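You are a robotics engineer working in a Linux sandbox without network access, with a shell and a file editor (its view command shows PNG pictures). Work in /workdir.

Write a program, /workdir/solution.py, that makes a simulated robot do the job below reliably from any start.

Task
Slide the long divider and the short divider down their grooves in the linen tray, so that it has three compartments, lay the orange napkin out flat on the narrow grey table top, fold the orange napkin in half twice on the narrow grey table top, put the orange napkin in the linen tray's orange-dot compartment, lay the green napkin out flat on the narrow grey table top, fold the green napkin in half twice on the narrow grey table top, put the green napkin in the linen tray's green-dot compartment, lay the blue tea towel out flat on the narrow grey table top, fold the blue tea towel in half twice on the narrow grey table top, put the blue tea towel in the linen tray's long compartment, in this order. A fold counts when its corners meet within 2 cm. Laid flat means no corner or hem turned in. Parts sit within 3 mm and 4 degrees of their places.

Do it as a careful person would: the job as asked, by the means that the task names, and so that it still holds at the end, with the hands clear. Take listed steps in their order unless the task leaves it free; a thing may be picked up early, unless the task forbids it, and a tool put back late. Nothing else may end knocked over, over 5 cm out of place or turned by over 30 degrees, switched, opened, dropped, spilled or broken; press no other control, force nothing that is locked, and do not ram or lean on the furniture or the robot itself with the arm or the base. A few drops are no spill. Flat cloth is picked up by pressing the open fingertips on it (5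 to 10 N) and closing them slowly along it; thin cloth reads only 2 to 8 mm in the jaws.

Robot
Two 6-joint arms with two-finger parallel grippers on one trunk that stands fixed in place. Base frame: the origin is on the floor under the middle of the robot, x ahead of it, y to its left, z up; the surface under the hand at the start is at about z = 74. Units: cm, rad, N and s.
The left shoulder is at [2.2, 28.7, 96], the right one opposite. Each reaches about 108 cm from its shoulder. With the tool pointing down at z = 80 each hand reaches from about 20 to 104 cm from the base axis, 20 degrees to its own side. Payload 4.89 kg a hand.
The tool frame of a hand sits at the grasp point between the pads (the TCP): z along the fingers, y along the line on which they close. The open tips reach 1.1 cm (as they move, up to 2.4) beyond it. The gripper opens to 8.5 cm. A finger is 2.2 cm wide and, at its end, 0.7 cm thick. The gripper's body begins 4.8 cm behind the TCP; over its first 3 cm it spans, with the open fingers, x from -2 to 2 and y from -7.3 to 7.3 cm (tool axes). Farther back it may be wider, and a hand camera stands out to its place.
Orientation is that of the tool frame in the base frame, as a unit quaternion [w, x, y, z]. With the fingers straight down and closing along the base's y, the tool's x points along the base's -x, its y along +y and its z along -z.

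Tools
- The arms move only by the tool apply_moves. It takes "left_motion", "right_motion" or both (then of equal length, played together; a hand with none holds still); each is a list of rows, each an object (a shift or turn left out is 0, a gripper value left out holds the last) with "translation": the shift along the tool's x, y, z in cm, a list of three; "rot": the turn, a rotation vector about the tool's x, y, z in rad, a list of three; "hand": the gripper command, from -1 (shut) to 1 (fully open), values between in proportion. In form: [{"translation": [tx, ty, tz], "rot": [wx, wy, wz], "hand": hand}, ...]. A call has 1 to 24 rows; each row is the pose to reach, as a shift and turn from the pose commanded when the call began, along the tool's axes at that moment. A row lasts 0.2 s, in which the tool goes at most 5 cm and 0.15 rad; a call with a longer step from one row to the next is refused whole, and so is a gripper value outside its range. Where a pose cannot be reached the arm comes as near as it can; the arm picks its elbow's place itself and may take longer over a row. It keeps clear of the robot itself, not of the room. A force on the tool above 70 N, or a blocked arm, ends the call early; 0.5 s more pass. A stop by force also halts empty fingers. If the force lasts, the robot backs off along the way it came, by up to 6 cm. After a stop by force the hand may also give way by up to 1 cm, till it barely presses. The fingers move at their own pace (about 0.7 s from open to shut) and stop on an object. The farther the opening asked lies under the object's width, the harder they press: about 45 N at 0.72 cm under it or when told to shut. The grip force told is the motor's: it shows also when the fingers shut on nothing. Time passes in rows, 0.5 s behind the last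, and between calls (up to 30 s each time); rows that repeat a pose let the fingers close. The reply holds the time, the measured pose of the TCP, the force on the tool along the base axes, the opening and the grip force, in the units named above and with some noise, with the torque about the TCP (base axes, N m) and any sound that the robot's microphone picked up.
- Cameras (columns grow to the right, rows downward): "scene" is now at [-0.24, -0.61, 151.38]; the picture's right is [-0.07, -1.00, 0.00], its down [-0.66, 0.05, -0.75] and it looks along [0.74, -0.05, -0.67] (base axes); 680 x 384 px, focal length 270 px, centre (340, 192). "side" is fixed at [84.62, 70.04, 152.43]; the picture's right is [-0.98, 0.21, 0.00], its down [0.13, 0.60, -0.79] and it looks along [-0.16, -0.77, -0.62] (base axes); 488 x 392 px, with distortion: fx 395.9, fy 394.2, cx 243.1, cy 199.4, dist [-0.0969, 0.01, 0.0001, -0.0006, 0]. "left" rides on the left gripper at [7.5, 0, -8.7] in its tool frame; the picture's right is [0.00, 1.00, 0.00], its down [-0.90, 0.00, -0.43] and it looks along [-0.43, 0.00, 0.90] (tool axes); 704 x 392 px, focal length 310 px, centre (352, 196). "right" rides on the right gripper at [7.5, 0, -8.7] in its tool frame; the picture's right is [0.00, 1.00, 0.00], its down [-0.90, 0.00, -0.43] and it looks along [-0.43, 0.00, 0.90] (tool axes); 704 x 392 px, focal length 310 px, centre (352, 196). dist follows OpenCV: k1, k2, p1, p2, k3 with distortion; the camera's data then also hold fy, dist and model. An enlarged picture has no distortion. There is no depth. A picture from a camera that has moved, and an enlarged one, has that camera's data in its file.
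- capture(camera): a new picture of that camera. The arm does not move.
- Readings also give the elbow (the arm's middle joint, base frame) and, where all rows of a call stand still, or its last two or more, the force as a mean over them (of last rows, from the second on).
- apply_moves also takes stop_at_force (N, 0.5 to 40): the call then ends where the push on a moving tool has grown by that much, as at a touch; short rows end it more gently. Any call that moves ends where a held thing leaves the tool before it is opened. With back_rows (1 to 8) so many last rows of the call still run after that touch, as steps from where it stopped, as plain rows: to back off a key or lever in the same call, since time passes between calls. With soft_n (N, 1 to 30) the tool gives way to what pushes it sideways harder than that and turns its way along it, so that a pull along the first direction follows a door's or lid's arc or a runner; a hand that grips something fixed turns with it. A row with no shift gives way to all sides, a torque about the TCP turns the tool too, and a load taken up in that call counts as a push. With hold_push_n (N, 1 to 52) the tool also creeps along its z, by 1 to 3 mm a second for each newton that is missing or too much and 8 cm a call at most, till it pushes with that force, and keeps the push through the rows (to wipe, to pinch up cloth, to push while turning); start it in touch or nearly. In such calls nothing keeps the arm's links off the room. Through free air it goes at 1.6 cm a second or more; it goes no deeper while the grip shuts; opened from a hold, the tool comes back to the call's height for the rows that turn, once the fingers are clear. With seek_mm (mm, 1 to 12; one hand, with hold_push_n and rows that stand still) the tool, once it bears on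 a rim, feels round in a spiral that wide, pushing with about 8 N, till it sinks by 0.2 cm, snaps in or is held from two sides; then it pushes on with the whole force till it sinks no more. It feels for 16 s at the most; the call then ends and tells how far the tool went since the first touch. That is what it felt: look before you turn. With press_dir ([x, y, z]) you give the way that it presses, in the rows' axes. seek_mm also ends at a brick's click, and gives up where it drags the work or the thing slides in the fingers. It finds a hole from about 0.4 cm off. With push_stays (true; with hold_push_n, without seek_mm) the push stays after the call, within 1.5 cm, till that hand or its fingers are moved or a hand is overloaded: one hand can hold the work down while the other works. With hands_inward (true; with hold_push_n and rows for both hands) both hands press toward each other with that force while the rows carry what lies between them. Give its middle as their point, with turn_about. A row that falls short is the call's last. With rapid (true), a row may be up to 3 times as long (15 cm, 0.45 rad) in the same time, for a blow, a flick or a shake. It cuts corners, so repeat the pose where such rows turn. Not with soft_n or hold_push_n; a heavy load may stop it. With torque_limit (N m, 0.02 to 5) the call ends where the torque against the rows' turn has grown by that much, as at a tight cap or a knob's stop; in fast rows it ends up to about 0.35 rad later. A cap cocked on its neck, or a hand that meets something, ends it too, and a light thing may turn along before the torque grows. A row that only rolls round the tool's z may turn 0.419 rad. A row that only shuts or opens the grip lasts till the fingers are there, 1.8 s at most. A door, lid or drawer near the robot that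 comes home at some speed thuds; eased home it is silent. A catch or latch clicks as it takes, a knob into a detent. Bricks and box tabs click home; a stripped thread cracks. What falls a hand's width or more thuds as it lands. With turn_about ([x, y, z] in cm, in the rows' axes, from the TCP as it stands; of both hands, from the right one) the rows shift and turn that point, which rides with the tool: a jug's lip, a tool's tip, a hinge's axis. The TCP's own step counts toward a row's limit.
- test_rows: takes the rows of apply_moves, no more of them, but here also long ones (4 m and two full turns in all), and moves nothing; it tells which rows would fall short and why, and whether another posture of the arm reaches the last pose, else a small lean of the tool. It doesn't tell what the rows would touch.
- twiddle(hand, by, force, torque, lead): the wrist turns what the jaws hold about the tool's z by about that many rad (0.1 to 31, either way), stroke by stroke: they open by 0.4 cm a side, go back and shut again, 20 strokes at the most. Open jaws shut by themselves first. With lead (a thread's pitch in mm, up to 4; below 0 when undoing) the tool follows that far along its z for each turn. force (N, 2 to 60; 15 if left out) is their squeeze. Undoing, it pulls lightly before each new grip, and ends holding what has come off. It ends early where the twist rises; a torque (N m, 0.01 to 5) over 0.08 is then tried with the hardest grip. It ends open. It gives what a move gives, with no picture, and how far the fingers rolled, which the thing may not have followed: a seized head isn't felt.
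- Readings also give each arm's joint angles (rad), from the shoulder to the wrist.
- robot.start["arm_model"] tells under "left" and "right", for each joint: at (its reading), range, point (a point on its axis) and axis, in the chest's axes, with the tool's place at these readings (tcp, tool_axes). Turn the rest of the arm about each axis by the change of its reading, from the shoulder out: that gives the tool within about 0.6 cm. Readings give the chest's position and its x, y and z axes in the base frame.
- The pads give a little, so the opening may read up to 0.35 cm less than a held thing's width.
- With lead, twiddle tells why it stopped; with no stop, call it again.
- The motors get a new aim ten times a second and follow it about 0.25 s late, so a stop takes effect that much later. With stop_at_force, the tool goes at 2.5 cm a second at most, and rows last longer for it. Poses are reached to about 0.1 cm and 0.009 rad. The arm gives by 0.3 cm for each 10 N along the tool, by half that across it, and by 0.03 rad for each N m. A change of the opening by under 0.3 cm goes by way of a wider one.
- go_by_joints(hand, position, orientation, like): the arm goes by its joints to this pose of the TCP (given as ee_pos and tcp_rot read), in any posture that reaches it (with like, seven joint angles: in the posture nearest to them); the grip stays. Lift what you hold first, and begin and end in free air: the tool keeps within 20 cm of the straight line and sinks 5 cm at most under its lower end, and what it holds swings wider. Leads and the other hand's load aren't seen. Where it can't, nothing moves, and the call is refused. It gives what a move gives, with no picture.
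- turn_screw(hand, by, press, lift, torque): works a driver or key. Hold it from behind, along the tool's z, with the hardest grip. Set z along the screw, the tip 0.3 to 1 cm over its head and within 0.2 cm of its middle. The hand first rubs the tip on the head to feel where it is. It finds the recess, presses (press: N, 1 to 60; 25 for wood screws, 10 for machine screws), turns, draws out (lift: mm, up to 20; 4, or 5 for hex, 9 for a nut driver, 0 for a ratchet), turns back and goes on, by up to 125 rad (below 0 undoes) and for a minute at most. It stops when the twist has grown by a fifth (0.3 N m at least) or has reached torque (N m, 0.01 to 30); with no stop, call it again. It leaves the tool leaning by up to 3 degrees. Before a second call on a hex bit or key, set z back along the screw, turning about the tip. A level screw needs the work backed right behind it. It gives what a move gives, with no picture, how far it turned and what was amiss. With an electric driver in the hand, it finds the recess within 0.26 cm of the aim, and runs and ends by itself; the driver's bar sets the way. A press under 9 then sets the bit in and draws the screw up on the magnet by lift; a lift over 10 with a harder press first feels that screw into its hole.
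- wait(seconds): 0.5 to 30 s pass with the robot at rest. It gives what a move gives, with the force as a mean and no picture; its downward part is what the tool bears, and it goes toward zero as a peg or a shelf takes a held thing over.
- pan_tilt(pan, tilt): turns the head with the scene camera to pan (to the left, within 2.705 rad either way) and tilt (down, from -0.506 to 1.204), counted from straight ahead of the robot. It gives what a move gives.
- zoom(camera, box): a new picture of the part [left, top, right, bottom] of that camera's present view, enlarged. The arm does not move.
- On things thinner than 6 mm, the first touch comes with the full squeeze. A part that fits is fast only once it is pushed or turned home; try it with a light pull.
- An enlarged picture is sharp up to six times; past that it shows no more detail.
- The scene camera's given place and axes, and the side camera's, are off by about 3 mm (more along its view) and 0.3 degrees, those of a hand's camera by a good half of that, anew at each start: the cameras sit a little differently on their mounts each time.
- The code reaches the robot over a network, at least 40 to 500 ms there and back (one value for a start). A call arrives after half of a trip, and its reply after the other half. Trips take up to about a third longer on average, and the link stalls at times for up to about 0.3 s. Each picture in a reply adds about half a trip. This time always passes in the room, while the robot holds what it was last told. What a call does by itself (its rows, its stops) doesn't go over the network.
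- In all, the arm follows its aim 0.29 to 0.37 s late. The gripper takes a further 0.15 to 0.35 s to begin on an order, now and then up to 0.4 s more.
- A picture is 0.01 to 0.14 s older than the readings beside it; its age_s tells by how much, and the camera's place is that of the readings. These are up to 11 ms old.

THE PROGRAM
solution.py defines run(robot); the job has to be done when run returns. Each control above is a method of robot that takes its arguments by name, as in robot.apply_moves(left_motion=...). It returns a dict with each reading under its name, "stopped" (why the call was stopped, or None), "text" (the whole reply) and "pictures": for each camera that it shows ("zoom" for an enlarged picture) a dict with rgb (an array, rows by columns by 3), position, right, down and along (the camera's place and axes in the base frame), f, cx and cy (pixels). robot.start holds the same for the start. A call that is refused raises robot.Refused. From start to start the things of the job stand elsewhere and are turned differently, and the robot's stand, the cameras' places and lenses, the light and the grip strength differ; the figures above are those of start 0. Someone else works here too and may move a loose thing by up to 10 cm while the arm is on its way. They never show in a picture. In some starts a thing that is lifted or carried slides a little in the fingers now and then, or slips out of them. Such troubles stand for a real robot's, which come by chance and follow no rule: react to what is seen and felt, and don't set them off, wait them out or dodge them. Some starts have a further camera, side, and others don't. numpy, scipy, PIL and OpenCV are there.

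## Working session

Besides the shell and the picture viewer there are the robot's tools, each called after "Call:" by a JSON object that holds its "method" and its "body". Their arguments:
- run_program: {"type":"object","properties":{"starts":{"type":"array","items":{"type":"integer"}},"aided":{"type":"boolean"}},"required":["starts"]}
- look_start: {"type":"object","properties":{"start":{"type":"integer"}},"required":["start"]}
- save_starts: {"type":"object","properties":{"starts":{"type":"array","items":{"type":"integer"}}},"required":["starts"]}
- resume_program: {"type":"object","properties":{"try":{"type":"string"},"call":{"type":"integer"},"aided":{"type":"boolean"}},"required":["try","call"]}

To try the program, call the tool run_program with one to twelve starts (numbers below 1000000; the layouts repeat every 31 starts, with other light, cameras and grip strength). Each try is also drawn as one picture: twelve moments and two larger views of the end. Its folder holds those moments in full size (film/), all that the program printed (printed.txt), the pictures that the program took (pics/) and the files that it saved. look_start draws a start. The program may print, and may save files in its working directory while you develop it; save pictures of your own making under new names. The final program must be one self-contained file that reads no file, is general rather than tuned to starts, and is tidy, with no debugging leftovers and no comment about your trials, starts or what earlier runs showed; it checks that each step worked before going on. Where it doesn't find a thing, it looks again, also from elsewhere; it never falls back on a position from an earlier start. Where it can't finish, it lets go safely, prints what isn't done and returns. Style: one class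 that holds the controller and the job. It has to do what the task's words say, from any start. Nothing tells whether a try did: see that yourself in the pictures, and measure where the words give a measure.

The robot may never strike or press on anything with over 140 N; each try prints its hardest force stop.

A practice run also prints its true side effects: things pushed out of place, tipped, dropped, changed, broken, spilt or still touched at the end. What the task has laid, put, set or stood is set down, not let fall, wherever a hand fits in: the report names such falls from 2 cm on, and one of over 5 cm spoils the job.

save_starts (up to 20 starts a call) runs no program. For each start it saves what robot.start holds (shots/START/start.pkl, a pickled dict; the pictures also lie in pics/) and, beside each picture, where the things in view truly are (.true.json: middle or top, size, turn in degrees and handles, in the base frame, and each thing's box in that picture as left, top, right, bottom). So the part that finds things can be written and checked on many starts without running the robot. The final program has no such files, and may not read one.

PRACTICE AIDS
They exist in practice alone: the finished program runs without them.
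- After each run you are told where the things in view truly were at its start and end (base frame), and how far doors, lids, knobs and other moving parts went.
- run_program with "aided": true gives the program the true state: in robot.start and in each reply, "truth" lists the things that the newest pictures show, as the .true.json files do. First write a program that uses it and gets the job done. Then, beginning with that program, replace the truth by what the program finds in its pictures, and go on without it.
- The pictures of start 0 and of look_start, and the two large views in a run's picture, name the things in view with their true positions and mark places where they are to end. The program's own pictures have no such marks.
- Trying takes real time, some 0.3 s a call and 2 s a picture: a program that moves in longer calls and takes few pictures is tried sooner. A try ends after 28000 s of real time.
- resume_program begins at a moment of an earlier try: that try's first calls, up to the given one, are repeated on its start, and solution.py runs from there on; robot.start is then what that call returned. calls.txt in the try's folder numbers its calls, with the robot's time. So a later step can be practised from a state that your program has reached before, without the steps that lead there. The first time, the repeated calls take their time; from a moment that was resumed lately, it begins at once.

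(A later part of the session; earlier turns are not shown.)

```bash
cd /workdir && for s in 5 11 4 16; do echo "=== $s"; awk '/STATE/{p=1} p' runs/019_start$s/log.txt | grep -v '^ *File\|~~~\|\^\^\^' | cut -c1-230; done
```

```text
=== 5
 135.8   280 c65 p15 STATE 0 188.75 [17.97, 15.09] [3.29, 0.9, 4.44, 3.87] [[89.8, -25.9, 74.6], [72.1, -29.8, 74.3], [75.3, -37.9, 75.1], [90.0, -36.7, 75.7]]
 135.8   280 c65 p15 grab right False
 151.5   336 c69 p15 pinch right [83.08, -32.39, 74.15, -0.06, 0.0, -0.0] F [0.37, 0.33, 7.33] gap 0.32 gf 12.5
 158.1   384 c74 p16 lay ['right'] 0 16.0 81.5
 168.7   436 c79 p18 STATE 1 240.75 [22.98, 13.76] [3.3, 1.75, 1.26, 1.24] [[87.0, -12.6, 74.2], [67.5, -12.1, 74.1], [68.9, -26.6, 74.5], [88.5, -23.5, 74.9]]
 168.7   436 c79 p18 hold 3.53 [[67.87, -13.84], [68.86, -24.69]]
 178.1   464 c82 p18 pinch left [68.97, -14.1, 74.28, -1.59, 0.04, -0.2] F [-0.27, 0.53, 6.26] gap 0.24 gf 41.7
 178.1   464 c82 p18 pinch right [69.89, -24.4, 74.15, 1.79, 0.05, 0.01] F [-0.77, 0.67, 6.64] gap 0.25 gf 41.8
 179.6   475 c83 p18 lifted left [68.69, -13.72, 82.71, -1.59, 0.03, -0.2] F [0.5, -0.5, -1.5] gap 0.2 gf 41.9
 179.6   475 c83 p18 lifted right [69.78, -24.49, 82.63, 1.79, 0.03, 0.01] F [-0.6, 0.5, 0.2] gap 0.25 gf 41.6
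 183.6   497 c85 p18 stretched True 11.69 [0.2, 0.25] [-0.8, 2.1]
 183.6   500 c86 p19 lay ['left', 'right'] 11.19 26.8 92.3
 194.7   555 c91 p21 STATE 2 472.75 [24.9, 24.6] [4.97, 1.38, 0.54, 6.93] [[72.3, -7.2, 74.1], [69.8, -31.8, 74.5], [91.9, -26.8, 75.8], [92.4, -11.9, 74.3]]
 194.7   555 c91 p21 hold 5.18 [[72.58, -8.93], [70.39, -30.13]]
 204.7   579 c94 p21 pinch left [73.64, -9.03, 74.1, -1.65, 0.04, -0.0] F [0.44, 0.33, 6.89] gap 0.2 gf 40.8
 204.7   579 c94 p21 pinch right [71.44, -30.17, 74.09, -1.62, 0.04, 0.0] F [-0.31, -0.08, 6.5] gap 0.2 gf 41.9
 206.2   587 c95 p21 lifted left [73.43, -8.85, 82.69, -1.65, 0.04, -0.0] F [0.1, -0.2, 0.1] gap 0.2 gf 40.3
 206.2   587 c95 p21 lifted right [71.31, -30.17, 82.78, -1.63, 0.03, 0.0] F [0.2, -0.6, -1.3] gap 0.2 gf 41.4
 210.7   607 c97 p21 stretched True 24.63 [0.2, 0.2] [-1.0, 2.2]
 210.7   609 c98 p22 lay ['left', 'right'] 24.13 26.4 91.9
 221.6   652 c103 p24 STATE 3 739.81 [27.75, 27.75] [0.82, 1.11, 2.13, 0.59] [[94.1, -5.8, 75.9], [67.8, -5.7, 74.1], [69.4, -32.4, 74.7], [94.9, -32.7, 75.1]]
 221.6   652 c103 p24 hold 4.75 [[68.31, -7.2], [69.65, -32.08]]
 230.6   669 c106 p24 pinch left [69.29, -7.36, 74.11, -1.65, 0.05, -0.01] F [-0.79, 0.1, 6.89] gap 0.15 gf 41.3
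 230.6   669 c106 p24 pinch right [70.31, -31.19, 74.09, -0.61, 0.03, 0.04] F [0.03, 1.3, 6.5] gap 0.17 gf 41.7
 232.1   677 c107 p24 lifted left [69.24, -7.26, 82.62, -1.65, 0.04, 0.0] F [0.1, -0.2, -0.2] gap 0.15 gf 41.5
 232.1   677 c107 p24 lifted right [70.14, -31.29, 82.64, -0.61, 0.02, 0.03] F [0.6, 1.5, 0.1] gap 0.17 gf 41.8
 235.9   693 c109 p24 stretched True 24.53 [0.15, 0.17] [-3.1, 2.7]
 235.9   696 c110 p25 lay ['left', 'right'] 24.03 22.8 88.3
 246.7   737 c115 p27 STATE 4 564.5 [22.39, 27.9] [0.63, 0.63, 0.84, 3.37] [[89.0, -6.0, 74.1], [67.3, -11.4, 74.1], [74.2, -38.1, 74.3], [92.2, -32.5, 75.0]]
 246.7   737 c115 p27 clean 5.66 [[67.93, -11.4], [74.69, -37.72]]
 257.1   770 c120 p29 forward [[79.27, -4.99], [58.86, -5.72], [59.96, -33.23], [76.39, -31.77]] [[79.3, -4.9, 74.1], [58.6, -5.7, 74.9], [59.8, -33.2, 75.6], [76.1, -31.9, 75.0]]
 265.7   797 c125 p31 forward [[78.03, -5.25], [59.0, -5.41], [59.35, -31.93], [74.11, -32.1]] [[78.1, -5.2, 74.1], [58.5, -5.0, 72.0], [58.8, -32.4, 71.0], [73.8, -32.1, 75.0]]
 274.3   818 c130 p33 forward [[76.7, -5.67], [59.65, -5.53], [59.15, -32.37], [72.6, -32.68]] [[76.9, -5.8, 74.1], [58.8, -5.4, 70.5], [58.7, -32.9, 69.7], [72.4, -32.7, 75.0]]
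 274.3   818 c130 p33 Traceback (most recent call last):
    shape=b.flatten(cloth,y,at)
    grasps = self.grip_hem(self.near_corners(cloth, y, hold.hem)[1:3])
    raise Trouble(f"the {cloth.name}'s hem does not come to the table's edge")
<run_path>.Trouble: the orange napkin's hem does not come to the table's edge

=== 11
 133.2   271 c65 p15 STATE 0 233.75 [19.51, 16.9] [3.46, 2.82, 4.82, 3.81] [[96.4, -19.1, 74.1], [81.8, -22.1, 74.5], [83.9, -32.1, 74.9], [100.0, -32.4, 74.5]]
 133.2   271 c65 p15 grab right False
 145.1   303 c69 p15 pinch right [92.64, -27.35, 74.13, 0.01, 0.01, 0.0] F [-0.48, 0.16, 7.41] gap 0.23 gf 35.9
 152.1   348 c74 p16 lay ['right'] 0 17.2 82.7
 162.8   403 c79 p18 STATE 1 312.31 [26.85, 15.63] [4.5, 4.34, 1.38, 4.47] [[74.1, -10.0, 74.7], [65.8, -22.8, 76.2], [90.4, -25.6, 76.2], [91.0, -16.9, 74.1]]
 162.8   403 c79 p18 hold 2.13 [[67.07, -23.3], [92.7, -24.42]]
 162.8   403 c79 p18 Traceback (most recent call last):
    shape=b.flatten(cloth,y,at)
    self.pinch({hand: route[0] for hand, route in routes.items()})
    return _pinch(self,grasps,*a)
    self.move(**{hand: [(shifted(near, dz=6), gap), shifted(near, dz=2)] for hand, near in low.items()})
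    raise Trouble("the arms would meet")
<run_path>.Trouble: the arms would meet

=== 4
 154.1   339 c71 p15 STATE 0 236.88 [24.94, 14.95] [2.12, 4.3, 3.21, 5.35] [[78.6, 34.3, 74.1], [64.0, 24.1, 74.1], [72.0, 11.4, 74.1], [84.4, 20.6, 74.1]]
 154.1   339 c71 p15 hold 1.76 [[72.23, 12.66], [82.95, 31.98]]
 162.1   375 c74 p15 pinch left [82.1, 31.41, 74.23, -1.04, -0.03, -0.03] F [-0.79, -0.5, 7.08] gap 0.0 gf 18.5
 162.1   375 c74 p15 pinch right [71.43, 13.22, 74.14, 1.04, -0.03, 0.03] F [-1.02, 0.01, 6.69] gap 0.01 gf 17.0
 163.3   380 c75 p15    STOP stopped in row 3 (left hand): the held thing left the tool; the commanded pose is now the measured one
 163.3   380 c75 p15 lifted left [82.21, 31.76, 76.34, -1.04, -0.04, -0.02] F [1.2, 1.5, -2.3] gap 0.0 gf 18.5
 163.3   380 c75 p15 lifted right [71.39, 13.14, 76.44, 1.04, -0.04, 0.02] F [2.1, 0.0, -1.6] gap 0.01 gf 16.9
 166.2   389 c78 p17 STATE 1 259.69 [25.2, 15.51] [2.37, 5.43, 2.31, 5.79] [[78.2, 35.6, 74.1], [65.2, 24.5, 75.0], [71.4, 11.0, 74.2], [84.8, 20.6, 74.1]]
 166.2   389 c78 p17 hold 1.9 [[77.56, 33.86], [67.1, 12.97]]
 174.0   419 c81 p17 pinch left [78.52, 33.24, 74.23, 0.95, 0.04, -0.02] F [0.72, -1.03, 7.19] gap 0.13 gf 19.6
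 174.0   419 c81 p17 pinch right [68.08, 13.38, 74.19, -1.15, 0.04, 0.01] F [0.41, -0.33, 6.82] gap 0.25 gf 22.4
 175.5   432 c82 p17 lifted left [78.18, 33.3, 82.72, 0.96, 0.03, -0.02] F [0.5, 0.2, 0.0] gap 0.13 gf 19.1
 175.5   432 c82 p17 lifted right [67.81, 13.19, 82.69, -1.15, 0.03, 0.02] F [0.3, -0.2, -0.1] gap 0.25 gf 23.0
 182.0   462 c84 p17 stretched True 29.44 [0.08, 0.23] [-2.4, 2.2]
 182.0   464 c85 p18 lay ['left', 'right'] 28.94 18.4 83.9
 193.6   510 c90 p20 STATE 2 447.0 [25.05, 28.25] [0.6, 2.7, 2.7, 12.72] [[84.8, 9.1, 74.1], [65.1, -5.0, 74.1], [80.1, -26.4, 74.1], [86.9, -21.5, 75.6]]
 193.6   510 c90 p20 hold 2.99 [[65.51, -5.29], [78.71, -25.12]]
 203.6   534 c93 p20 pinch left [66.67, -5.48, 74.08, -1.73, 0.05, -0.01] F [0.53, 0.3, 6.64] gap 0.21 gf 23.1
 203.6   534 c93 p20 pinch right [79.52, -24.28, 74.1, -0.72, 0.03, 0.03] F [-0.42, 0.03, 6.36] gap 0.19 gf 22.8
 205.1   542 c94 p20 lifted left [66.4, -5.44, 82.64, -1.73, 0.03, -0.0] F [-0.2, 0.2, -0.3] gap 0.21 gf 22.8
 205.1   542 c94 p20 lifted right [79.17, -24.45, 82.53, -0.73, 0.02, 0.03] F [0.1, 0.6, 0.7] gap 0.19 gf 22.7
 208.7   561 c96 p20 stretched True 23.39 [0.21, 0.19] [-2.8, 2.2]
 208.7   564 c97 p21 lay ['left', 'right'] 22.89 23.6 89.1
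 220.4   610 c102 p23 STATE 3 546.62 [22.24, 27.82] [3.21, 1.08, 0.77, 0.73] [[74.4, 10.6, 74.3], [69.4, -16.6, 74.1], [91.0, -20.0, 74.9], [92.8, 6.3, 74.5]]
 220.4   610 c102 p23 clean 5.48 [[74.6, 9.94], [69.82, -16.49]]
 230.7   641 c107 p25 forward [[76.11, 6.61], [58.73, 7.39], [58.64, -19.61], [78.23, -20.29]] [[76.2, 7.0, 74.5], [58.5, 7.7, 73.2], [58.6, -19.7, 73.0], [77.9, -20.3, 74.1]]
 238.0   655 c109 p25 hem left [60.09, 6.45, 74.53, -1.57, 0.91, 0.01] F [0.4, 0.19, 1.15] gap 0.25 gf 22.8
 238.0   655 c109 p25 hem right [60.38, -18.33, 74.54, 1.57, 0.9, -0.0] F [-0.66, -0.13, 1.17] gap 0.22 gf 22.6
 239.4   661 c110 p25 lifted left [61.19, 6.1, 79.38, -1.58, 0.9, -0.0] F [1.2, 0.2, 0.0] gap 0.2 gf 22.5
 239.4   661 c110 p25 lifted right [61.2, -18.28, 79.32, 1.57, 0.9, -0.0] F [-0.1, -0.7, -0.2] gap 0.22 gf 22.6
 244.1   687 c112 p25 stretched True 25.64 [0.2, 0.22] [-1.7, 2.2]
 244.1   689 c113 p26 lay ['left', 'right'] 25.14 20.8 86.3
 255.8   736 c118 p28 STATE 4 602.0 [22.69, 27.75] [0.55, 1.31, 0.97, 0.89] [[87.8, 7.5, 74.9], [65.9, 6.2, 74.1], [66.7, -20.6, 74.1], [88.7, -20.0, 74.4]]
 255.8   736 c118 p28 clean 4.71 [[66.06, 5.65], [66.88, -20.3]]
 264.9   762 c123 p30 forward [[79.71, 7.7], [58.89, 6.92], [59.01, -19.79], [79.64, -19.51]] [[79.7, 7.9, 74.9], [58.5, 7.1, 72.5], [58.6, -19.6, 72.5], [79.8, -19.6, 74.3]]
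 273.0   785 c128 p32 forward [[78.6, 7.68], [59.69, 7.47], [59.05, -19.62], [78.57, -19.45]] [[78.7, 7.9, 74.9], [59.8, 7.9, 74.0], [58.9, -19.7, 72.6], [78.7, -19.6, 74.3]]
 282.3   807 c133 p34 forward [[76.8, 7.72], [59.34, 7.28], [59.28, -19.81], [77.13, -19.3]] [[76.8, 8.1, 74.9], [59.1, 7.6, 72.3], [58.9, -20.0, 71.1], [77.4, -19.4, 74.3]]
 282.3   807 c133 p34 Traceback (most recent call last):
    shape=b.flatten(cloth,y,at)
    grasps = self.grip_hem(self.near_corners(cloth, y, hold.hem)[1:3])
    raise Trouble(f"the {cloth.name}'s hem does not come to the table's edge")
<run_path>.Trouble: the green napkin's hem does not come to the table's edge

=== 16
 160.9   360 c71 p15 STATE 0 236.31 [24.81, 14.92] [2.03, 4.18, 3.13, 5.2] [[78.6, 34.3, 74.1], [64.0, 24.1, 74.1], [72.0, 11.4, 74.1], [84.4, 20.6, 74.1]]
 160.9   360 c71 p15 hold 1.78 [[72.5, 12.96], [83.1, 32.11]]
 169.5   400 c74 p15 pinch left [82.19, 31.58, 74.17, -1.07, -0.03, -0.03] F [-1.08, -0.21, 7.22] gap 0.0 gf 20.4
 169.5   400 c74 p15 pinch right [71.74, 13.61, 74.18, 1.0, -0.03, 0.03] F [-0.43, 0.04, 7.12] gap 0.1 gf 23.7
 171.2   416 c75 p15 lifted left [82.4, 31.74, 82.69, -1.07, -0.04, -0.02] F [-0.2, 0.7, 0.3] gap 0.0 gf 20.4
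 171.2   416 c75 p15 lifted right [71.67, 13.39, 82.54, 0.99, -0.04, 0.02] F [0.1, -0.3, -0.7] gap 0.06 gf 23.6
 174.1   429 c78 p17 STATE 1 242.5 [25.06, 14.19] [1.64, 4.96, 1.65, 5.29] [[77.8, 34.1, 74.2], [65.2, 21.7, 74.1], [70.3, 8.9, 75.5], [84.9, 20.7, 74.1]]
 174.1   429 c78 p17 hold 1.93 [[77.49, 32.24], [68.31, 10.54]]
 183.0   462 c81 p17 pinch left [78.43, 31.7, 74.17, 1.02, 0.04, -0.02] F [0.81, -0.87, 6.36] gap 0.14 gf 24.8
 183.0   462 c81 p17 pinch right [69.31, 11.0, 74.18, -1.18, 0.04, 0.02] F [0.06, 0.59, 7.03] gap 0.32 gf 24.9
 184.6   477 c82 p17 lifted left [78.14, 31.71, 82.55, 1.03, 0.03, -0.02] F [-0.5, -0.3, 0.4] gap 0.14 gf 25.2
 184.6   477 c82 p17 lifted right [69.11, 10.8, 82.6, -1.19, 0.03, 0.01] F [0.0, 0.9, 0.5] gap 0.27 gf 24.6
 190.2   505 c84 p17 stretched True 24.54 [0.14, 0.27] [-3.5, 3.6]
 190.2   508 c85 p18 lay ['left', 'right'] 24.04 20.4 85.9
 201.8   556 c90 p20 STATE 2 445.88 [25.26, 26.35] [1.22, 1.24, 3.2, 12.95] [[84.2, 8.1, 76.0], [65.7, -7.2, 74.1], [84.8, -25.4, 74.1], [89.1, -19.2, 74.6]]
 201.8   556 c90 p20 hold 2.61 [[66.32, -7.07], [83.85, -24.08]]
 211.3   581 c93 p20 pinch left [67.47, -7.28, 74.08, -1.64, 0.05, -0.01] F [2.14, -1.37, 6.29] gap 0.21 gf 24.5
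 211.3   581 c93 p20 pinch right [84.28, -23.06, 74.11, -0.49, 0.02, 0.04] F [-1.78, 1.27, 7.05] gap 0.19 gf 24.9
 212.9   592 c94 p20 lifted left [67.43, -7.14, 82.55, -1.64, 0.04, -0.0] F [4.2, -4.3, -0.1] gap 0.21 gf 24.8
 212.9   592 c94 p20 lifted right [84.06, -23.14, 82.49, -0.48, 0.01, 0.04] F [-4.8, 3.9, 0.5] gap 0.19 gf 25.0
 217.1   612 c96 p20 stretched True 23.16 [0.21, 0.19] [-4.4, 4.7]
 217.1   614 c97 p21 lay ['left', 'right'] 22.66 23.6 89.1
 230.4   662 c102 p23 STATE 3 570.25 [24.36, 27.41] [3.74, 2.43, 0.5, 1.32] [[73.7, 10.3, 74.7], [64.4, -15.1, 74.1], [87.3, -20.7, 75.7], [91.7, 5.4, 75.0]]
 230.4   662 c102 p23 clean 5.42 [[74.39, 10.22], [64.82, -14.74]]
 241.3   692 c107 p25 forward [[75.73, 8.16], [58.94, 6.47], [58.96, -19.03], [81.13, -18.39]] [[75.5, 8.1, 75.0], [58.7, 6.3, 72.8], [58.9, -19.4, 73.4], [80.7, -18.2, 74.1]]
 250.4   715 c112 p27 forward [[74.67, 7.86], [58.42, 5.85], [59.5, -20.55], [80.08, -18.95]] [[74.5, 7.8, 75.0], [58.0, 5.9, 73.7], [58.8, -20.7, 72.3], [79.8, -18.7, 74.1]]
 259.6   740 c117 p29 forward [[74.1, 7.61], [59.26, 6.29], [59.08, -20.36], [78.41, -19.23]] [[73.9, 7.6, 75.0], [58.7, 6.3, 71.5], [58.3, -20.9, 70.8], [78.3, -19.0, 74.1]]
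 259.6   740 c117 p29 Traceback (most recent call last):
    shape=b.flatten(cloth,y,at)
    grasps = self.grip_hem(self.near_corners(cloth, y, hold.hem)[1:3])
    raise Trouble(f"the {cloth.name}'s hem does not come to the table's edge")
<run_path>.Trouble: the green napkin's hem does not come to the table's edge
```

```bash
cd /workdir && for s in 1 3 8 14 6; do echo "=== $s"; awk '/STATE/{p=1} p' runs/019_start$s/log.txt | grep -v '^ *File\|~~~\|\^\^\^\|lifted' | cut -c1-200; done
```

```text
=== 1
 172.8   391 c75 p15 STATE 0 295.06 [25.7, 16.78] [7.5, 2.59, 3.7, 3.87] [[78.4, 12.4, 74.9], [78.5, 0.8, 77.1], [96.5, -3.5, 74.1], [93.7, 11.6, 74.8]]
 172.8   391 c75 p15 hold 0.86 [[78.05, 11.65], [96.29, -3.43]]
 180.6   429 c78 p15 pinch left [79.11, 11.44, 74.27, 1.46, 0.05, -0.01] F [0.0, -0.28, 7.12] gap 0.19 gf 31.9
 180.6   429 c78 p15 pinch right [96.69, -2.45, 74.68, 0.01, 0.4, 0.04] F [0.31, 0.17, 4.55] gap 0.2 gf 31.7
 194.5   525 c82 p15 stretched True 48.43 [0.19, 0.2] [-3.2, 2.6]
 194.5   527 c83 p16 lay ['left', 'right'] 47.93 22.4 87.9
 204.4   579 c88 p18 STATE 1 691.38 [25.69, 44.73] [1.59, 11.57, 12.7, 0.9] [[70.8, 7.4, 74.1], [66.4, -9.3, 74.4], [89.5, -27.3, 75.0], [94.8, 14.7, 74.3]]
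 204.4   579 c88 p18 hold 3.17 [[71.79, 6.07], [89.77, -27.42]]
 212.2   606 c91 p18 pinch left [72.75, 6.42, 74.11, -1.16, 0.04, 0.02] F [-0.1, 0.26, 6.84] gap 0.2 gf 32.0
 212.2   606 c91 p18 pinch right [89.36, -26.53, 74.21, 0.48, -0.02, 0.04] F [-0.35, 0.29, 6.86] gap 0.22 gf 31.8
 217.9   643 c94 p18 stretched True 37.56 [0.2, 0.22] [-3.0, 4.7]
 217.9   645 c95 p19 lay ['left', 'right'] 37.06 30.8 96.3
 229.0   699 c100 p21 STATE 2 1271.56 [30.5, 43.5] [1.3, 0.97, 0.96, 1.24] [[97.9, 16.1, 74.1], [69.8, 16.7, 74.1], [70.0, -26.5, 74.4], [98.9, -25.0, 75.2]]
 238.2   732 c105 p23 forward [[86.49, 18.64], [58.21, 18.24], [57.96, -24.11], [87.61, -23.47]] [[85.7, 18.4, 74.1], [57.7, 18.6, 73.1], [58.0, -24.7, 73.6], [87.3, -23.0, 75.0]]
 244.7   744 c107 p23 hem left [60.04, 17.27, 74.61, -1.57, 0.9, 0.0] F [0.1, 0.24, 0.83] gap 0.17 gf 31.4
 244.7   744 c107 p23 hem right [60.24, -22.99, 74.31, 1.57, 0.9, -0.0] F [-0.29, 0.09, 0.93] gap 0.22 gf 32.0
 250.2   782 c111 p25 f1 left [84.33, 17.38, 74.99, -1.57, -0.0, -0.0] F [-0.1, -0.3, 1.9] gap 0.17 gf 31.5
 250.2   782 c111 p25 f1 right [85.04, -22.25, 74.75, 1.57, -0.0, 0.0] F [-0.3, 0.1, 0.1] gap 0.22 gf 31.7
 256.8   809 c118 p29 FOLD1 654.75 [81.02, -3.23, 0.07] [15.78, 44.76] [1.51, 0.98, 1.22, 1.39] [[86.4, 17.9, 75.4], [71.8, 18.0, 75.2], [75.5, -25.7, 75.0], [89.1, -24.3, 74.1]]
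 266.2   833 c122 p29 pinch right [84.19, -23.79, 74.22, 0.07, -0.0, 0.08] F [-0.56, -0.46, 6.84] gap 0.25 gf 32.3
 271.3   865 c124 p30 f2 right [81.12, 12.4, 77.45, 0.07, 0.09, 0.06] F [0.2, -0.5, 0.0] gap 0.25 gf 31.6
 279.1   894 c133 p35 FOLD2 357.69 [80.71, 7.11, 0.04] [16.97, 22.16] [1.57, 0.68, 0.85, 0.9] [[87.1, 17.7, 74.6], [71.6, 17.3, 75.0], [72.8, -4.1, 74.9], [88.7, -3.5, 74.3]]
=== 3
 164.3   402 c73 p15 STATE 0 285.19 [25.56, 16.55] [7.58, 2.53, 3.57, 4.01] [[78.4, 12.4, 74.9], [78.5, 0.8, 77.1], [96.5, -3.5, 74.1], [93.7, 11.6, 74.8]]
 164.3   402 c73 p15 hold 0.77 [[78.13, 11.23], [96.22, -3.25]]
 172.5   448 c76 p15 pinch left [79.17, 11.18, 74.31, 1.53, 0.05, 0.0] F [-0.39, 0.09, 6.95] gap 0.3 gf 20.7
 172.5   448 c76 p15 pinch right [96.64, -2.19, 74.61, -0.02, 0.41, 0.04] F [0.07, 0.75, 6.0] gap 0.88 gf 13.6
 183.7   531 c79 p15 stretched True 42.38 [0.24, 0.22] [-2.8, 1.6]
 183.7   534 c80 p16 lay ['left', 'right'] 41.88 18.8 84.3
 193.9   595 c85 p18 STATE 1 668.19 [26.19, 42.72] [2.52, 12.24, 11.72, 3.78] [[89.0, 16.5, 74.2], [69.3, 8.6, 74.1], [63.8, -8.4, 74.1], [85.8, -22.9, 74.1]]
 193.9   595 c85 p18 hold 3.2 [[83.82, 18.62], [65.18, -7.22]]
 206.2   658 c88 p18 pinch left [84.46, 17.88, 74.38, 0.73, 0.03, -0.03] F [-0.99, 0.22, 6.39] gap 0.43 gf 21.1
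 206.2   658 c88 p18 pinch right [66.07, -7.88, 74.14, 0.91, 0.03, -0.02] F [0.6, -0.48, 7.04] gap 0.5 gf 3.9
 213.2   721 c91 p18 stretched True 35.07 [0.36, 0.24] [-3.1, 2.8]
 213.2   723 c92 p19 lay ['left', 'right'] 34.57 24.4 89.9
 224.1   799 c97 p21 STATE 2 822.69 [29.57, 38.73] [3.78, 16.9, 1.61, 0.55] [[85.2, 18.2, 78.3], [65.0, -17.0, 74.1], [92.1, -19.8, 75.6], [90.9, 16.9, 75.4]]
 224.1   799 c97 p21 hold 1.55 [[92.55, 17.63], [67.25, -1.01]]
 232.4   825 c100 p21 pinch left [91.98, 16.71, 74.2, -0.67, -0.03, -0.04] F [-1.49, -0.82, 7.29] gap 0.18 gf 21.0
 232.4   825 c100 p21 pinch right [68.05, -1.68, 74.09, 0.82, 0.03, -0.03] F [0.26, -0.9, 6.6] gap 0.27 gf 21.0
 239.0   858 c103 p21 stretched True 33.77 [0.22, 0.27] [-2.4, 1.9]
 239.0   859 c104 p22 lay ['left', 'right'] 33.27 22.4 87.9
 250.8   902 c109 p24 STATE 3 708.12 [26.85, 41.72] [1.39, 12.29, 12.86, 5.25] [[79.2, 12.7, 74.4], [80.4, -24.6, 74.7], [91.1, -19.9, 75.4], [92.2, 14.1, 75.2]]
 250.8   902 c109 p24 hold 2.6 [[93.71, 13.13], [67.03, -2.59]]
 258.6   923 c112 p24 pinch left [92.75, 12.76, 74.4, -1.45, -0.02, -0.21] F [-1.24, 0.49, 6.63] gap 0.76 gf 21.2
 258.6   923 c112 p24 pinch right [67.8, -3.25, 74.11, 0.74, 0.03, -0.03] F [-0.47, -0.32, 6.47] gap 0.24 gf 21.0
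 264.5   949 c115 p24 stretched True 30.65 [0.2, 0.24] [-2.3, 2.1]
 264.5   951 c116 p25 lay ['left', 'right'] 30.15 26.0 91.5
 276.7   990 c121 p27 STATE 4 639.69 [28.91, 32.78] [2.11, 16.7, 2.12, 1.2] [[82.9, 12.4, 74.1], [66.4, -15.6, 74.1], [93.0, -18.2, 74.1], [93.1, 13.3, 75.4]]
 276.7   990 c121 p27 hold 1.52 [[94.69, 12.25], [67.68, -2.32]]
 284.9  1010 c124 p27 pinch left [93.94, 11.45, 74.65, -1.29, 0.08, -0.4] F [0.19, -0.76, 7.41] gap 0.5 gf 20.6
 284.9  1010 c124 p27 pinch right [68.48, -3.03, 74.18, 0.75, 0.04, -0.03] F [-0.02, -0.98, 7.72] gap 0.28 gf 21.0
 291.7  1044 c127 p27 stretched True 33.48 [0.24, 0.28] [-2.2, 3.2]
 291.7  1046 c128 p28 lay ['left', 'right'] 32.98 14.8 80.3
 302.6  1091 c133 p30 STATE 5 422.5 [17.04, 37.47] [5.49, 5.59, 7.81, 3.06] [[77.2, 13.5, 75.2], [74.5, -22.5, 75.1], [82.2, -21.4, 75.0], [86.2, 6.1, 76.4]]
 302.6  1091 c133 p30 hold 2.62 [[69.92, -1.39], [76.31, -23.45]]
 311.3  1115 c136 p30 pinch left [71.0, -1.53, 74.26, -1.49, 0.05, -0.01] F [1.54, -2.39, 7.13] gap 1.15 gf 20.8
 311.3  1115 c136 p30 pinch right [76.45, -22.22, 74.1, -0.15, 0.01, 0.05] F [-0.96, 3.58, 7.15] gap 0.24 gf 20.4
 316.9  1142 c139 p30 stretched True 21.84 [1.14, 0.19] [-2.1, 2.1]
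 316.9  1143 c140 p31 lay ['left', 'right'] 21.34 40.0 100.6
 328.0  1180 c145 p33 STATE 6 1156.0 [43.65, 29.74] [5.51, 0.78, 0.72, 5.97] [[101.1, 10.1, 75.9], [60.1, 8.4, 74.1], [64.7, -20.8, 74.2], [100.9, -14.5, 75.4]]
 328.0  1180 c145 p33 Traceback (most recent call last):
    shape=b.flatten(cloth,y,at)
    self.budget()
    if time.time()-self.t0>getattr(self,'limit',1e9): raise OutOfTime()
<run_path>.OutOfTime

=== 8
 200.2   552 c79 p15 STATE 0 252.75 [25.14, 15.53] [3.01, 1.05, 4.99, 5.36] [[102.1, 38.0, 74.1], [82.6, 28.9, 74.3], [90.0, 18.9, 75.6], [106.7, 30.6, 75.5]]
 200.2   552 c79 p15 grab left False
 213.0   600 c83 p15 pinch left [95.12, 27.86, 74.36, -0.0, 0.0, -0.0] F [-0.46, -1.12, 7.8] gap 0.7 gf 27.3
 220.7   679 c88 p16 lay ['left'] 0 20.0 85.5
 233.2   778 c93 p18 STATE 1 254.06 [24.39, 12.91] [4.07, 1.08, 1.19, 3.66] [[85.7, 9.9, 76.2], [68.4, 5.1, 74.1], [71.4, -6.5, 74.1], [91.4, 2.4, 75.2]]
 233.2   778 c93 p18 hold 1.96 [[86.79, 9.92], [69.83, 5.15]]
 241.6   810 c96 p18 pinch left [86.43, 8.85, 74.11, -0.36, -0.01, -0.04] F [-0.97, -0.44, 6.64] gap 0.18 gf 31.9
 241.6   810 c96 p18 pinch right [70.21, 4.14, 74.43, 0.17, 0.21, 0.0] F [-0.09, -1.01, 6.42] gap 0.25 gf 31.2
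 253.3   885 c99 p18 stretched True 37.92 [0.18, 0.21] [-2.7, 2.4]
 253.3   888 c100 p19 lay ['left', 'right'] 37.42 24.4 89.9
 265.4   933 c105 p21 STATE 2 786.44 [28.01, 43.82] [8.52, 0.81, 1.23, 18.86] [[81.4, 24.4, 75.1], [66.6, 15.4, 74.5], [89.4, -20.7, 74.1], [92.8, -17.5, 74.8]]
 265.4   933 c105 p21 hold 3.7 [[67.73, 14.47], [89.92, -20.5]]
 273.8   953 c108 p21 pinch left [68.73, 15.04, 74.14, -1.0, 0.05, 0.03] F [-0.16, 0.11, 6.59] gap 0.22 gf 32.0
 273.8   953 c108 p21 pinch right [90.06, -19.32, 74.11, -0.09, 0.01, 0.04] F [-0.54, 1.09, 6.63] gap 0.22 gf 31.9
 280.1   975 c111 p21 stretched True 40.98 [0.22, 0.22] [-3.7, 4.6]
 280.1   977 c112 p22 lay ['left', 'right'] 40.48 26.4 91.9
 293.9  1017 c117 p24 STATE 3 1150.81 [29.42, 43.49] [0.28, 0.96, 0.98, 3.65] [[94.6, 21.5, 76.5], [66.5, 20.6, 74.1], [68.3, -22.6, 74.5], [92.8, -21.1, 75.4]]
 293.9  1017 c117 p24 clean 5.4 [[66.74, 20.47], [68.47, -22.39]]
 304.9  1040 c122 p26 forward [[86.09, 22.11], [58.14, 21.47], [57.94, -20.71], [82.52, -21.5]] [[85.5, 21.6, 76.6], [57.8, 21.6, 73.1], [57.9, -21.6, 73.2], [82.2, -21.2, 75.4]]
 312.5  1052 c124 p26 hem left [60.15, 20.35, 74.69, -1.57, 0.9, 0.0] F [0.14, -0.12, -0.07] gap 0.24 gf 32.3
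 312.5  1052 c124 p26 hem right [60.1, -19.46, 74.36, 1.58, 0.9, -0.0] F [-0.23, -0.05, 0.0] gap 0.23 gf 32.3
 319.5  1082 c127 p26 stretched True 41.5 [0.24, 0.21] [-0.8, 1.2]
 319.5  1085 c128 p27 lay ['left', 'right'] 41.0 26.4 91.9
 331.9  1127 c133 p29 STATE 4 1273.62 [29.75, 43.61] [0.83, 0.5, 1.32, 0.77] [[93.1, 21.9, 74.1], [64.9, 21.8, 74.7], [65.8, -21.5, 74.1], [93.4, -21.4, 75.8]]
 331.9  1127 c133 p29 clean 5.25 [[65.09, 21.69], [65.88, -21.3]]
 341.8  1151 c138 p31 forward [[86.39, 21.51], [58.84, 21.43], [59.01, -21.54], [86.1, -21.86]] [[85.9, 21.5, 74.1], [58.2, 21.8, 72.6], [59.0, -21.8, 73.6], [85.8, -21.8, 75.8]]
 350.5  1173 c143 p33 forward [[85.21, 21.77], [59.32, 21.91], [58.8, -21.12], [84.92, -21.66]] [[84.9, 21.7, 74.1], [58.5, 21.9, 71.2], [58.6, -21.6, 72.5], [84.7, -21.6, 75.8]]
 359.1  1193 c148 p35 forward [[83.68, 21.84], [59.44, 21.65], [59.36, -21.57], [84.1, -21.61]] [[83.4, 21.8, 74.1], [59.1, 21.7, 72.5], [59.3, -21.9, 72.7], [83.8, -21.6, 75.8]]
 359.1  1193 c148 p35 Traceback (most recent call last):
    shape=b.flatten(cloth,y,at)
    grasps = self.grip_hem(self.near_corners(cloth, y, hold.hem)[1:3])
    raise Trouble(f"the {cloth.name}'s hem does not come to the table's edge")
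<run_path>.Trouble: the blue tea towel's hem does not come to the table's edge

=== 14
 193.5   492 c82 p15 STATE 0 235.25 [25.13, 14.43] [3.18, 3.55, 6.05, 3.44] [[99.5, 32.6, 76.2], [82.9, 22.6, 74.6], [92.3, 16.6, 75.4], [105.2, 25.0, 74.1]]
 193.5   492 c82 p15 grab left False
 205.0   538 c86 p15 pinch left [96.01, 24.98, 74.62, -0.04, 0.05, -0.0] F [0.01, 0.46, 7.65] gap 0.86 gf 27.0
 211.9   605 c91 p16 lay ['left'] 0 16.4 81.9
 224.3   707 c96 p18 STATE 1 201.88 [24.02, 12.67] [6.09, 2.38, 3.12, 1.84] [[85.7, 5.1, 76.2], [65.1, -2.4, 74.1], [69.2, -8.8, 75.3], [86.7, -1.7, 75.3]]
 224.3   707 c96 p18 hold 1.27 [[75.29, 3.62], [69.65, -8.72]]
 234.5   770 c99 p18 pinch left [76.3, 3.39, 74.26, -1.78, 0.04, -0.01] F [-0.69, 0.06, 4.97] gap 0.22 gf 30.9
 234.5   770 c99 p18 pinch right [69.96, -7.67, 74.41, -0.22, 0.01, 0.04] F [0.05, 0.71, 6.92] gap 0.28 gf 31.3
 241.5   832 c102 p18 stretched True 19.55 [0.15, 0.25] [-0.2, 1.2]
 241.5   835 c103 p19 lay ['left', 'right'] 19.05 24.8 90.3
 252.5   892 c108 p21 STATE 2 509.69 [35.61, 20.77] [10.44, 9.61, 3.14, 1.26] [[70.3, 16.2, 74.1], [66.2, 9.8, 74.1], [89.8, -14.1, 74.3], [93.7, -6.4, 74.5]]
 252.5   892 c108 p21 hold 1.64 [[66.51, 11.0], [88.82, -12.94]]
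 260.7   916 c111 p21 pinch left [67.64, 10.79, 74.11, 1.37, 0.05, -0.0] F [0.67, -0.11, 6.69] gap 0.26 gf 30.2
 260.7   916 c111 p21 pinch right [89.5, -12.13, 74.41, -0.64, 0.03, 0.03] F [-0.31, -0.19, 7.37] gap 0.19 gf 30.8
 266.9   948 c114 p21 stretched True 32.5 [0.26, 0.19] [-1.8, 2.3]
 266.9   950 c115 p22 lay ['left', 'right'] 32.0 28.4 93.9
 277.6   992 c120 p24 STATE 3 1031.75 [29.07, 41.86] [3.9, 3.93, 1.3, 4.38] [[74.4, 20.5, 76.1], [68.0, -18.7, 74.1], [96.2, -17.8, 74.3], [95.9, 19.3, 74.4]]
 277.6   992 c120 p24 hold 4.58 [[75.21, 20.64], [68.18, -17.09]]
 290.1  1027 c123 p24 pinch left [75.8, 19.73, 74.11, 0.56, 0.02, -0.04] F [0.27, -0.79, 7.09] gap 0.28 gf 7.9
 290.1  1027 c123 p24 pinch right [69.25, -17.07, 74.12, 1.59, 0.05, 0.01] F [0.52, -0.26, 6.98] gap 0.26 gf 31.0
 295.7  1053 c126 p24 stretched True 37.9 [0.28, 0.26] [-1.9, 2.7]
 295.7  1055 c127 p25 lay ['left', 'right'] 37.4 26.8 92.3
 307.0  1096 c132 p27 STATE 4 1112.75 [27.56, 44.26] [2.15, 2.83, 1.15, 0.55] [[71.1, 22.4, 76.9], [66.2, -18.8, 74.3], [92.6, -20.9, 74.1], [93.0, 22.4, 74.6]]
 307.0  1096 c132 p27 hold 3.78 [[74.14, 23.97], [66.62, -17.38]]
 315.3  1111 c135 p27 pinch left [74.47, 22.79, 74.11, 0.19, 0.01, -0.04] F [-0.9, -2.22, 6.89] gap 0.27 gf 30.6
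 315.3  1111 c135 p27 pinch right [67.74, -17.27, 74.13, 1.53, 0.05, 0.0] F [0.13, 0.99, 6.95] gap 0.23 gf 30.7
 321.0  1136 c138 p27 stretched True 40.73 [0.25, 0.23] [-4.1, 3.9]
 321.0  1138 c139 p28 lay ['left', 'right'] 40.23 24.4 89.9
 333.6  1187 c144 p30 STATE 5 1015.94 [26.21, 43.99] [5.11, 0.72, 1.23, 0.46] [[72.3, 24.9, 74.1], [66.2, -17.8, 74.1], [91.0, -21.5, 75.3], [92.2, 21.5, 75.2]]
 333.6  1187 c144 p30 Traceback (most recent call last):
    shape=b.flatten(cloth,y,at)
    self.budget()
    if time.time()-self.t0>getattr(self,'limit',1e9): raise OutOfTime()
<run_path>.OutOfTime

=== 6
 204.8   508 c79 p15 STATE 0 274.88 [23.11, 16.06] [6.12, 2.97, 4.01, 2.4] [[96.2, 33.0, 74.1], [83.1, 23.7, 74.5], [87.1, 16.7, 75.5], [106.6, 21.6, 74.1]]
 204.8   509 c79 p15 grab left False
 219.8   572 c83 p15 pinch left [95.43, 24.26, 74.63, -0.05, 0.03, -0.0] F [-0.51, 0.65, 7.74] gap 0.83 gf 20.8
 228.7   637 c88 p16 lay ['left'] 0 17.2 82.7
 241.7   738 c93 p18 STATE 1 313.62 [23.73, 16.51] [7.55, 0.6, 2.1, 1.93] [[74.3, 6.3, 74.1], [62.0, -2.5, 74.1], [70.7, -13.9, 74.7], [87.4, -3.2, 75.3]]
 241.7   739 c93 p18 hold 2.01 [[74.47, 5.98], [63.31, -2.02]]
 256.1   782 c96 p18 pinch left [74.64, 4.99, 74.45, -3.0, 0.01, -0.04] F [-0.41, -0.88, 6.93] gap 0.28 gf 20.8
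 256.1   782 c96 p18 pinch right [64.19, -2.71, 74.34, 0.65, 0.19, 0.09] F [0.36, -0.08, 6.78] gap 0.32 gf 21.4
 262.7   814 c99 p18 stretched True 13.37 [0.22, 0.27] [-3.4, 3.1]
 262.7   817 c100 p19 lay ['left', 'right'] 12.87 36.8 100.6
 277.4   870 c105 p21 STATE 2 736.19 [43.87, 25.37] [5.51, 5.17, 12.11, 10.59] [[74.3, 15.5, 75.0], [64.9, 8.2, 74.6], [102.5, -10.3, 74.1], [103.3, 3.3, 75.2]]
 277.4   870 c105 p21 hold 2.5 [[74.61, 15.5], [76.21, -10.23]]
 288.2   891 c108 p21 pinch left [74.82, 14.51, 74.19, 0.1, 0.01, -0.04] F [-0.28, -0.37, 7.36] gap 0.47 gf 21.3
 288.2   891 c108 p21 pinch right [77.4, -10.11, 74.1, 1.68, 0.05, 0.01] F [0.48, 0.15, 6.73] gap 0.25 gf 20.4
 296.1   923 c111 p21 stretched True 26.84 [0.42, 0.25] [-1.9, 2.0]
 296.1   925 c112 p22 lay ['left', 'right'] 26.34 22.8 88.3
 308.6   971 c117 p24 STATE 3 606.75 [28.28, 29.02] [1.71, 10.24, 2.87, 0.46] [[65.8, 3.0, 75.3], [62.3, -13.6, 74.1], [89.9, -17.9, 74.1], [89.5, 10.9, 74.8]]
 308.6   971 c117 p24 hold 2.58 [[63.84, -13.7], [88.71, -17.8]]
 320.7   997 c120 p24 pinch left [64.18, -12.68, 74.16, -0.21, 0.01, 0.04] F [0.26, 0.43, 6.84] gap 0.28 gf 20.8
 320.7   997 c120 p24 pinch right [88.84, -16.67, 74.18, -0.1, 0.0, 0.04] F [-0.78, 0.5, 7.0] gap 0.25 gf 20.7
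 327.6  1028 c123 p24 stretched True 25.64 [0.28, 0.25] [-2.4, 2.4]
 327.6  1030 c124 p25 lay ['left', 'right'] 25.14 41.6 100.6
 340.4  1078 c129 p27 STATE 4 1153.94 [40.63, 29.8] [1.38, 0.74, 0.69, 1.8] [[99.5, 10.7, 75.3], [60.5, 9.6, 74.1], [62.3, -20.0, 74.1], [101.5, -16.4, 74.4]]
 340.4  1078 c129 p27 hold 4.31 [[60.86, 6.23], [62.43, -18.64]]
 351.4  1096 c132 p27 pinch left [61.84, 6.24, 74.1, -1.54, 0.05, 0.0] F [-9.55, 1.26, 7.9] gap 0.24 gf 21.4
 351.4  1096 c132 p27 pinch right [63.55, -18.53, 74.12, 1.68, 0.05, -0.0] F [0.74, -0.04, 7.16] gap 0.26 gf 21.0
 358.0  1122 c135 p27 stretched True 25.59 [0.24, 0.26] [-1.9, 1.6]
 358.0  1125 c136 p28 lay ['left', 'right'] 25.09 40.4 100.6
 371.3  1164 c141 p30 STATE 5 1281.12 [44.05, 29.92] [0.94, 0.69, 1.21, 1.75] [[102.0, 12.9, 75.6], [60.2, 11.5, 74.1], [61.0, -17.1, 75.3], [104.2, -16.0, 74.2]]
 371.3  1164 c141 p30 Traceback (most recent call last):
    shape=b.flatten(cloth,y,at)
    self.budget()
    if time.time()-self.t0>getattr(self,'limit',1e9): raise OutOfTime()
<run_path>.OutOfTime
```

```bash
cd /workdir && ls runs/019_start0 | tr '\n' ' '; ls runs/019_start0/film | head -20; python3 dev/mont.py /tmp/m1.png 5 0.75 runs/019_start0/top*.png runs/019_start5/top*.png  runs/019_start4/top*.png runs/019_start1/top*.png; cat dev/mont.py
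```

```text
calls.txt film film.png log.txt p001_left_survey.json p001_left_survey.png p002_right_survey.json p002_right_survey.png p003_right_look_at.json p003_right_look_at.png p004_right_look_at.json p004_right_look_at.png p005_right_look_at.json p005_right_look_at.png p006_right_look_at.json p006_right_look_at.png p007_right_look_at.json p007_right_look_at.png p008_right_look_at.json p008_right_look_at.png p009_right_look_at.json p009_right_look_at.png p010_right_look_at.json p010_right_look_at.png p011_right_look_at.json p011_right_look_at.png p012_left_survey.json p012_left_survey.png p013_right_survey.json p013_right_survey.png p014_left_state.json p014_left_state.png p015_right_state.json p015_right_state.png p016_scene_hang.json p016_scene_hang.png p017_left_state.json p017_left_state.png p018_right_state.json p018_right_state.png p019_scene_hang.json p019_scene_hang.png p020_left_state.json p020_left_state.png p021_right_state.json p021_right_state.png p022_left_forward.json p022_left_forward.png p023_right_forward.json p023_right_forward.png p024_left_forward.json p024_left_forward.png p025_right_forward.json p025_right_forward.png p026_left_f1over.json p026_left_f1over.png p027_right_f1over.json p027_right_f1over.png p028_left_f1after.json p028_left_f1after.png p029_right_f1after.json p029_right_f1after.png p030_left_fold1.json p030_left_fold1.png p031_right_fold1.json p031_right_fold1.png p032_right_f2pinch.json p032_right_f2pinch.png p033_right_f2over.json p033_right_f2over.png p034_sceneZ_f2over.json p034_sceneZ_f2over.png p035_right_f2after.json p035_right_f2after.png p036_left_fold2.json p036_left_fold2.png p037_right_fold2.json p037_right_fold2.png pics printed.txt solution.py top015.png top018.png top021.png top031.png top037.png 00_0s.png
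01_23s.png
02_43s.png
03_56s.png
04_77s.png
05_96s.png
06_123s.png
07_148s.png
08_169s.png
09_185s.png
10_219s.png
11_246s.png
import sys,cv2,numpy as np
def mont(files,out,cols,scale=1.0,labels=None):
    ims=[cv2.imread(f) if isinstance(f,str) else f for f in files]
    import os
    if os.environ.get('FLIP'): ims=[i[::-1,::-1] for i in ims]
    if os.environ.get('CROP'):
        a,b,c,d=map(int,os.environ['CROP'].split(',')); ims=[i[b:d,a:c] for i in ims]
    h=max(i.shape[0] for i in ims); w=max(i.shape[1] for i in ims)
    rows=(len(ims)+cols-1)//cols
    M=np.zeros((rows*h,cols*w,3),np.uint8)
    for k,i in enumerate(ims):
        i=i.copy()
        if labels: cv2.putText(i,str(labels[k]),(5,22),0,0.7,(0,0,255),2)
        M[k//cols*h:k//cols*h+i.shape[0],k%cols*w:k%cols*w+i.shape[1]]=i
    if scale!=1: M=cv2.resize(M,None,fx=scale,fy=scale,interpolation=cv2.INTER_AREA)
    cv2.imwrite(out,M)
if __name__=='__main__':
    mont(sys.argv[4:],sys.argv[1],int(sys.argv[2]),float(sys.argv[3]),[f.split('/')[-1][:-4] for f in sys.argv[4:]])
```

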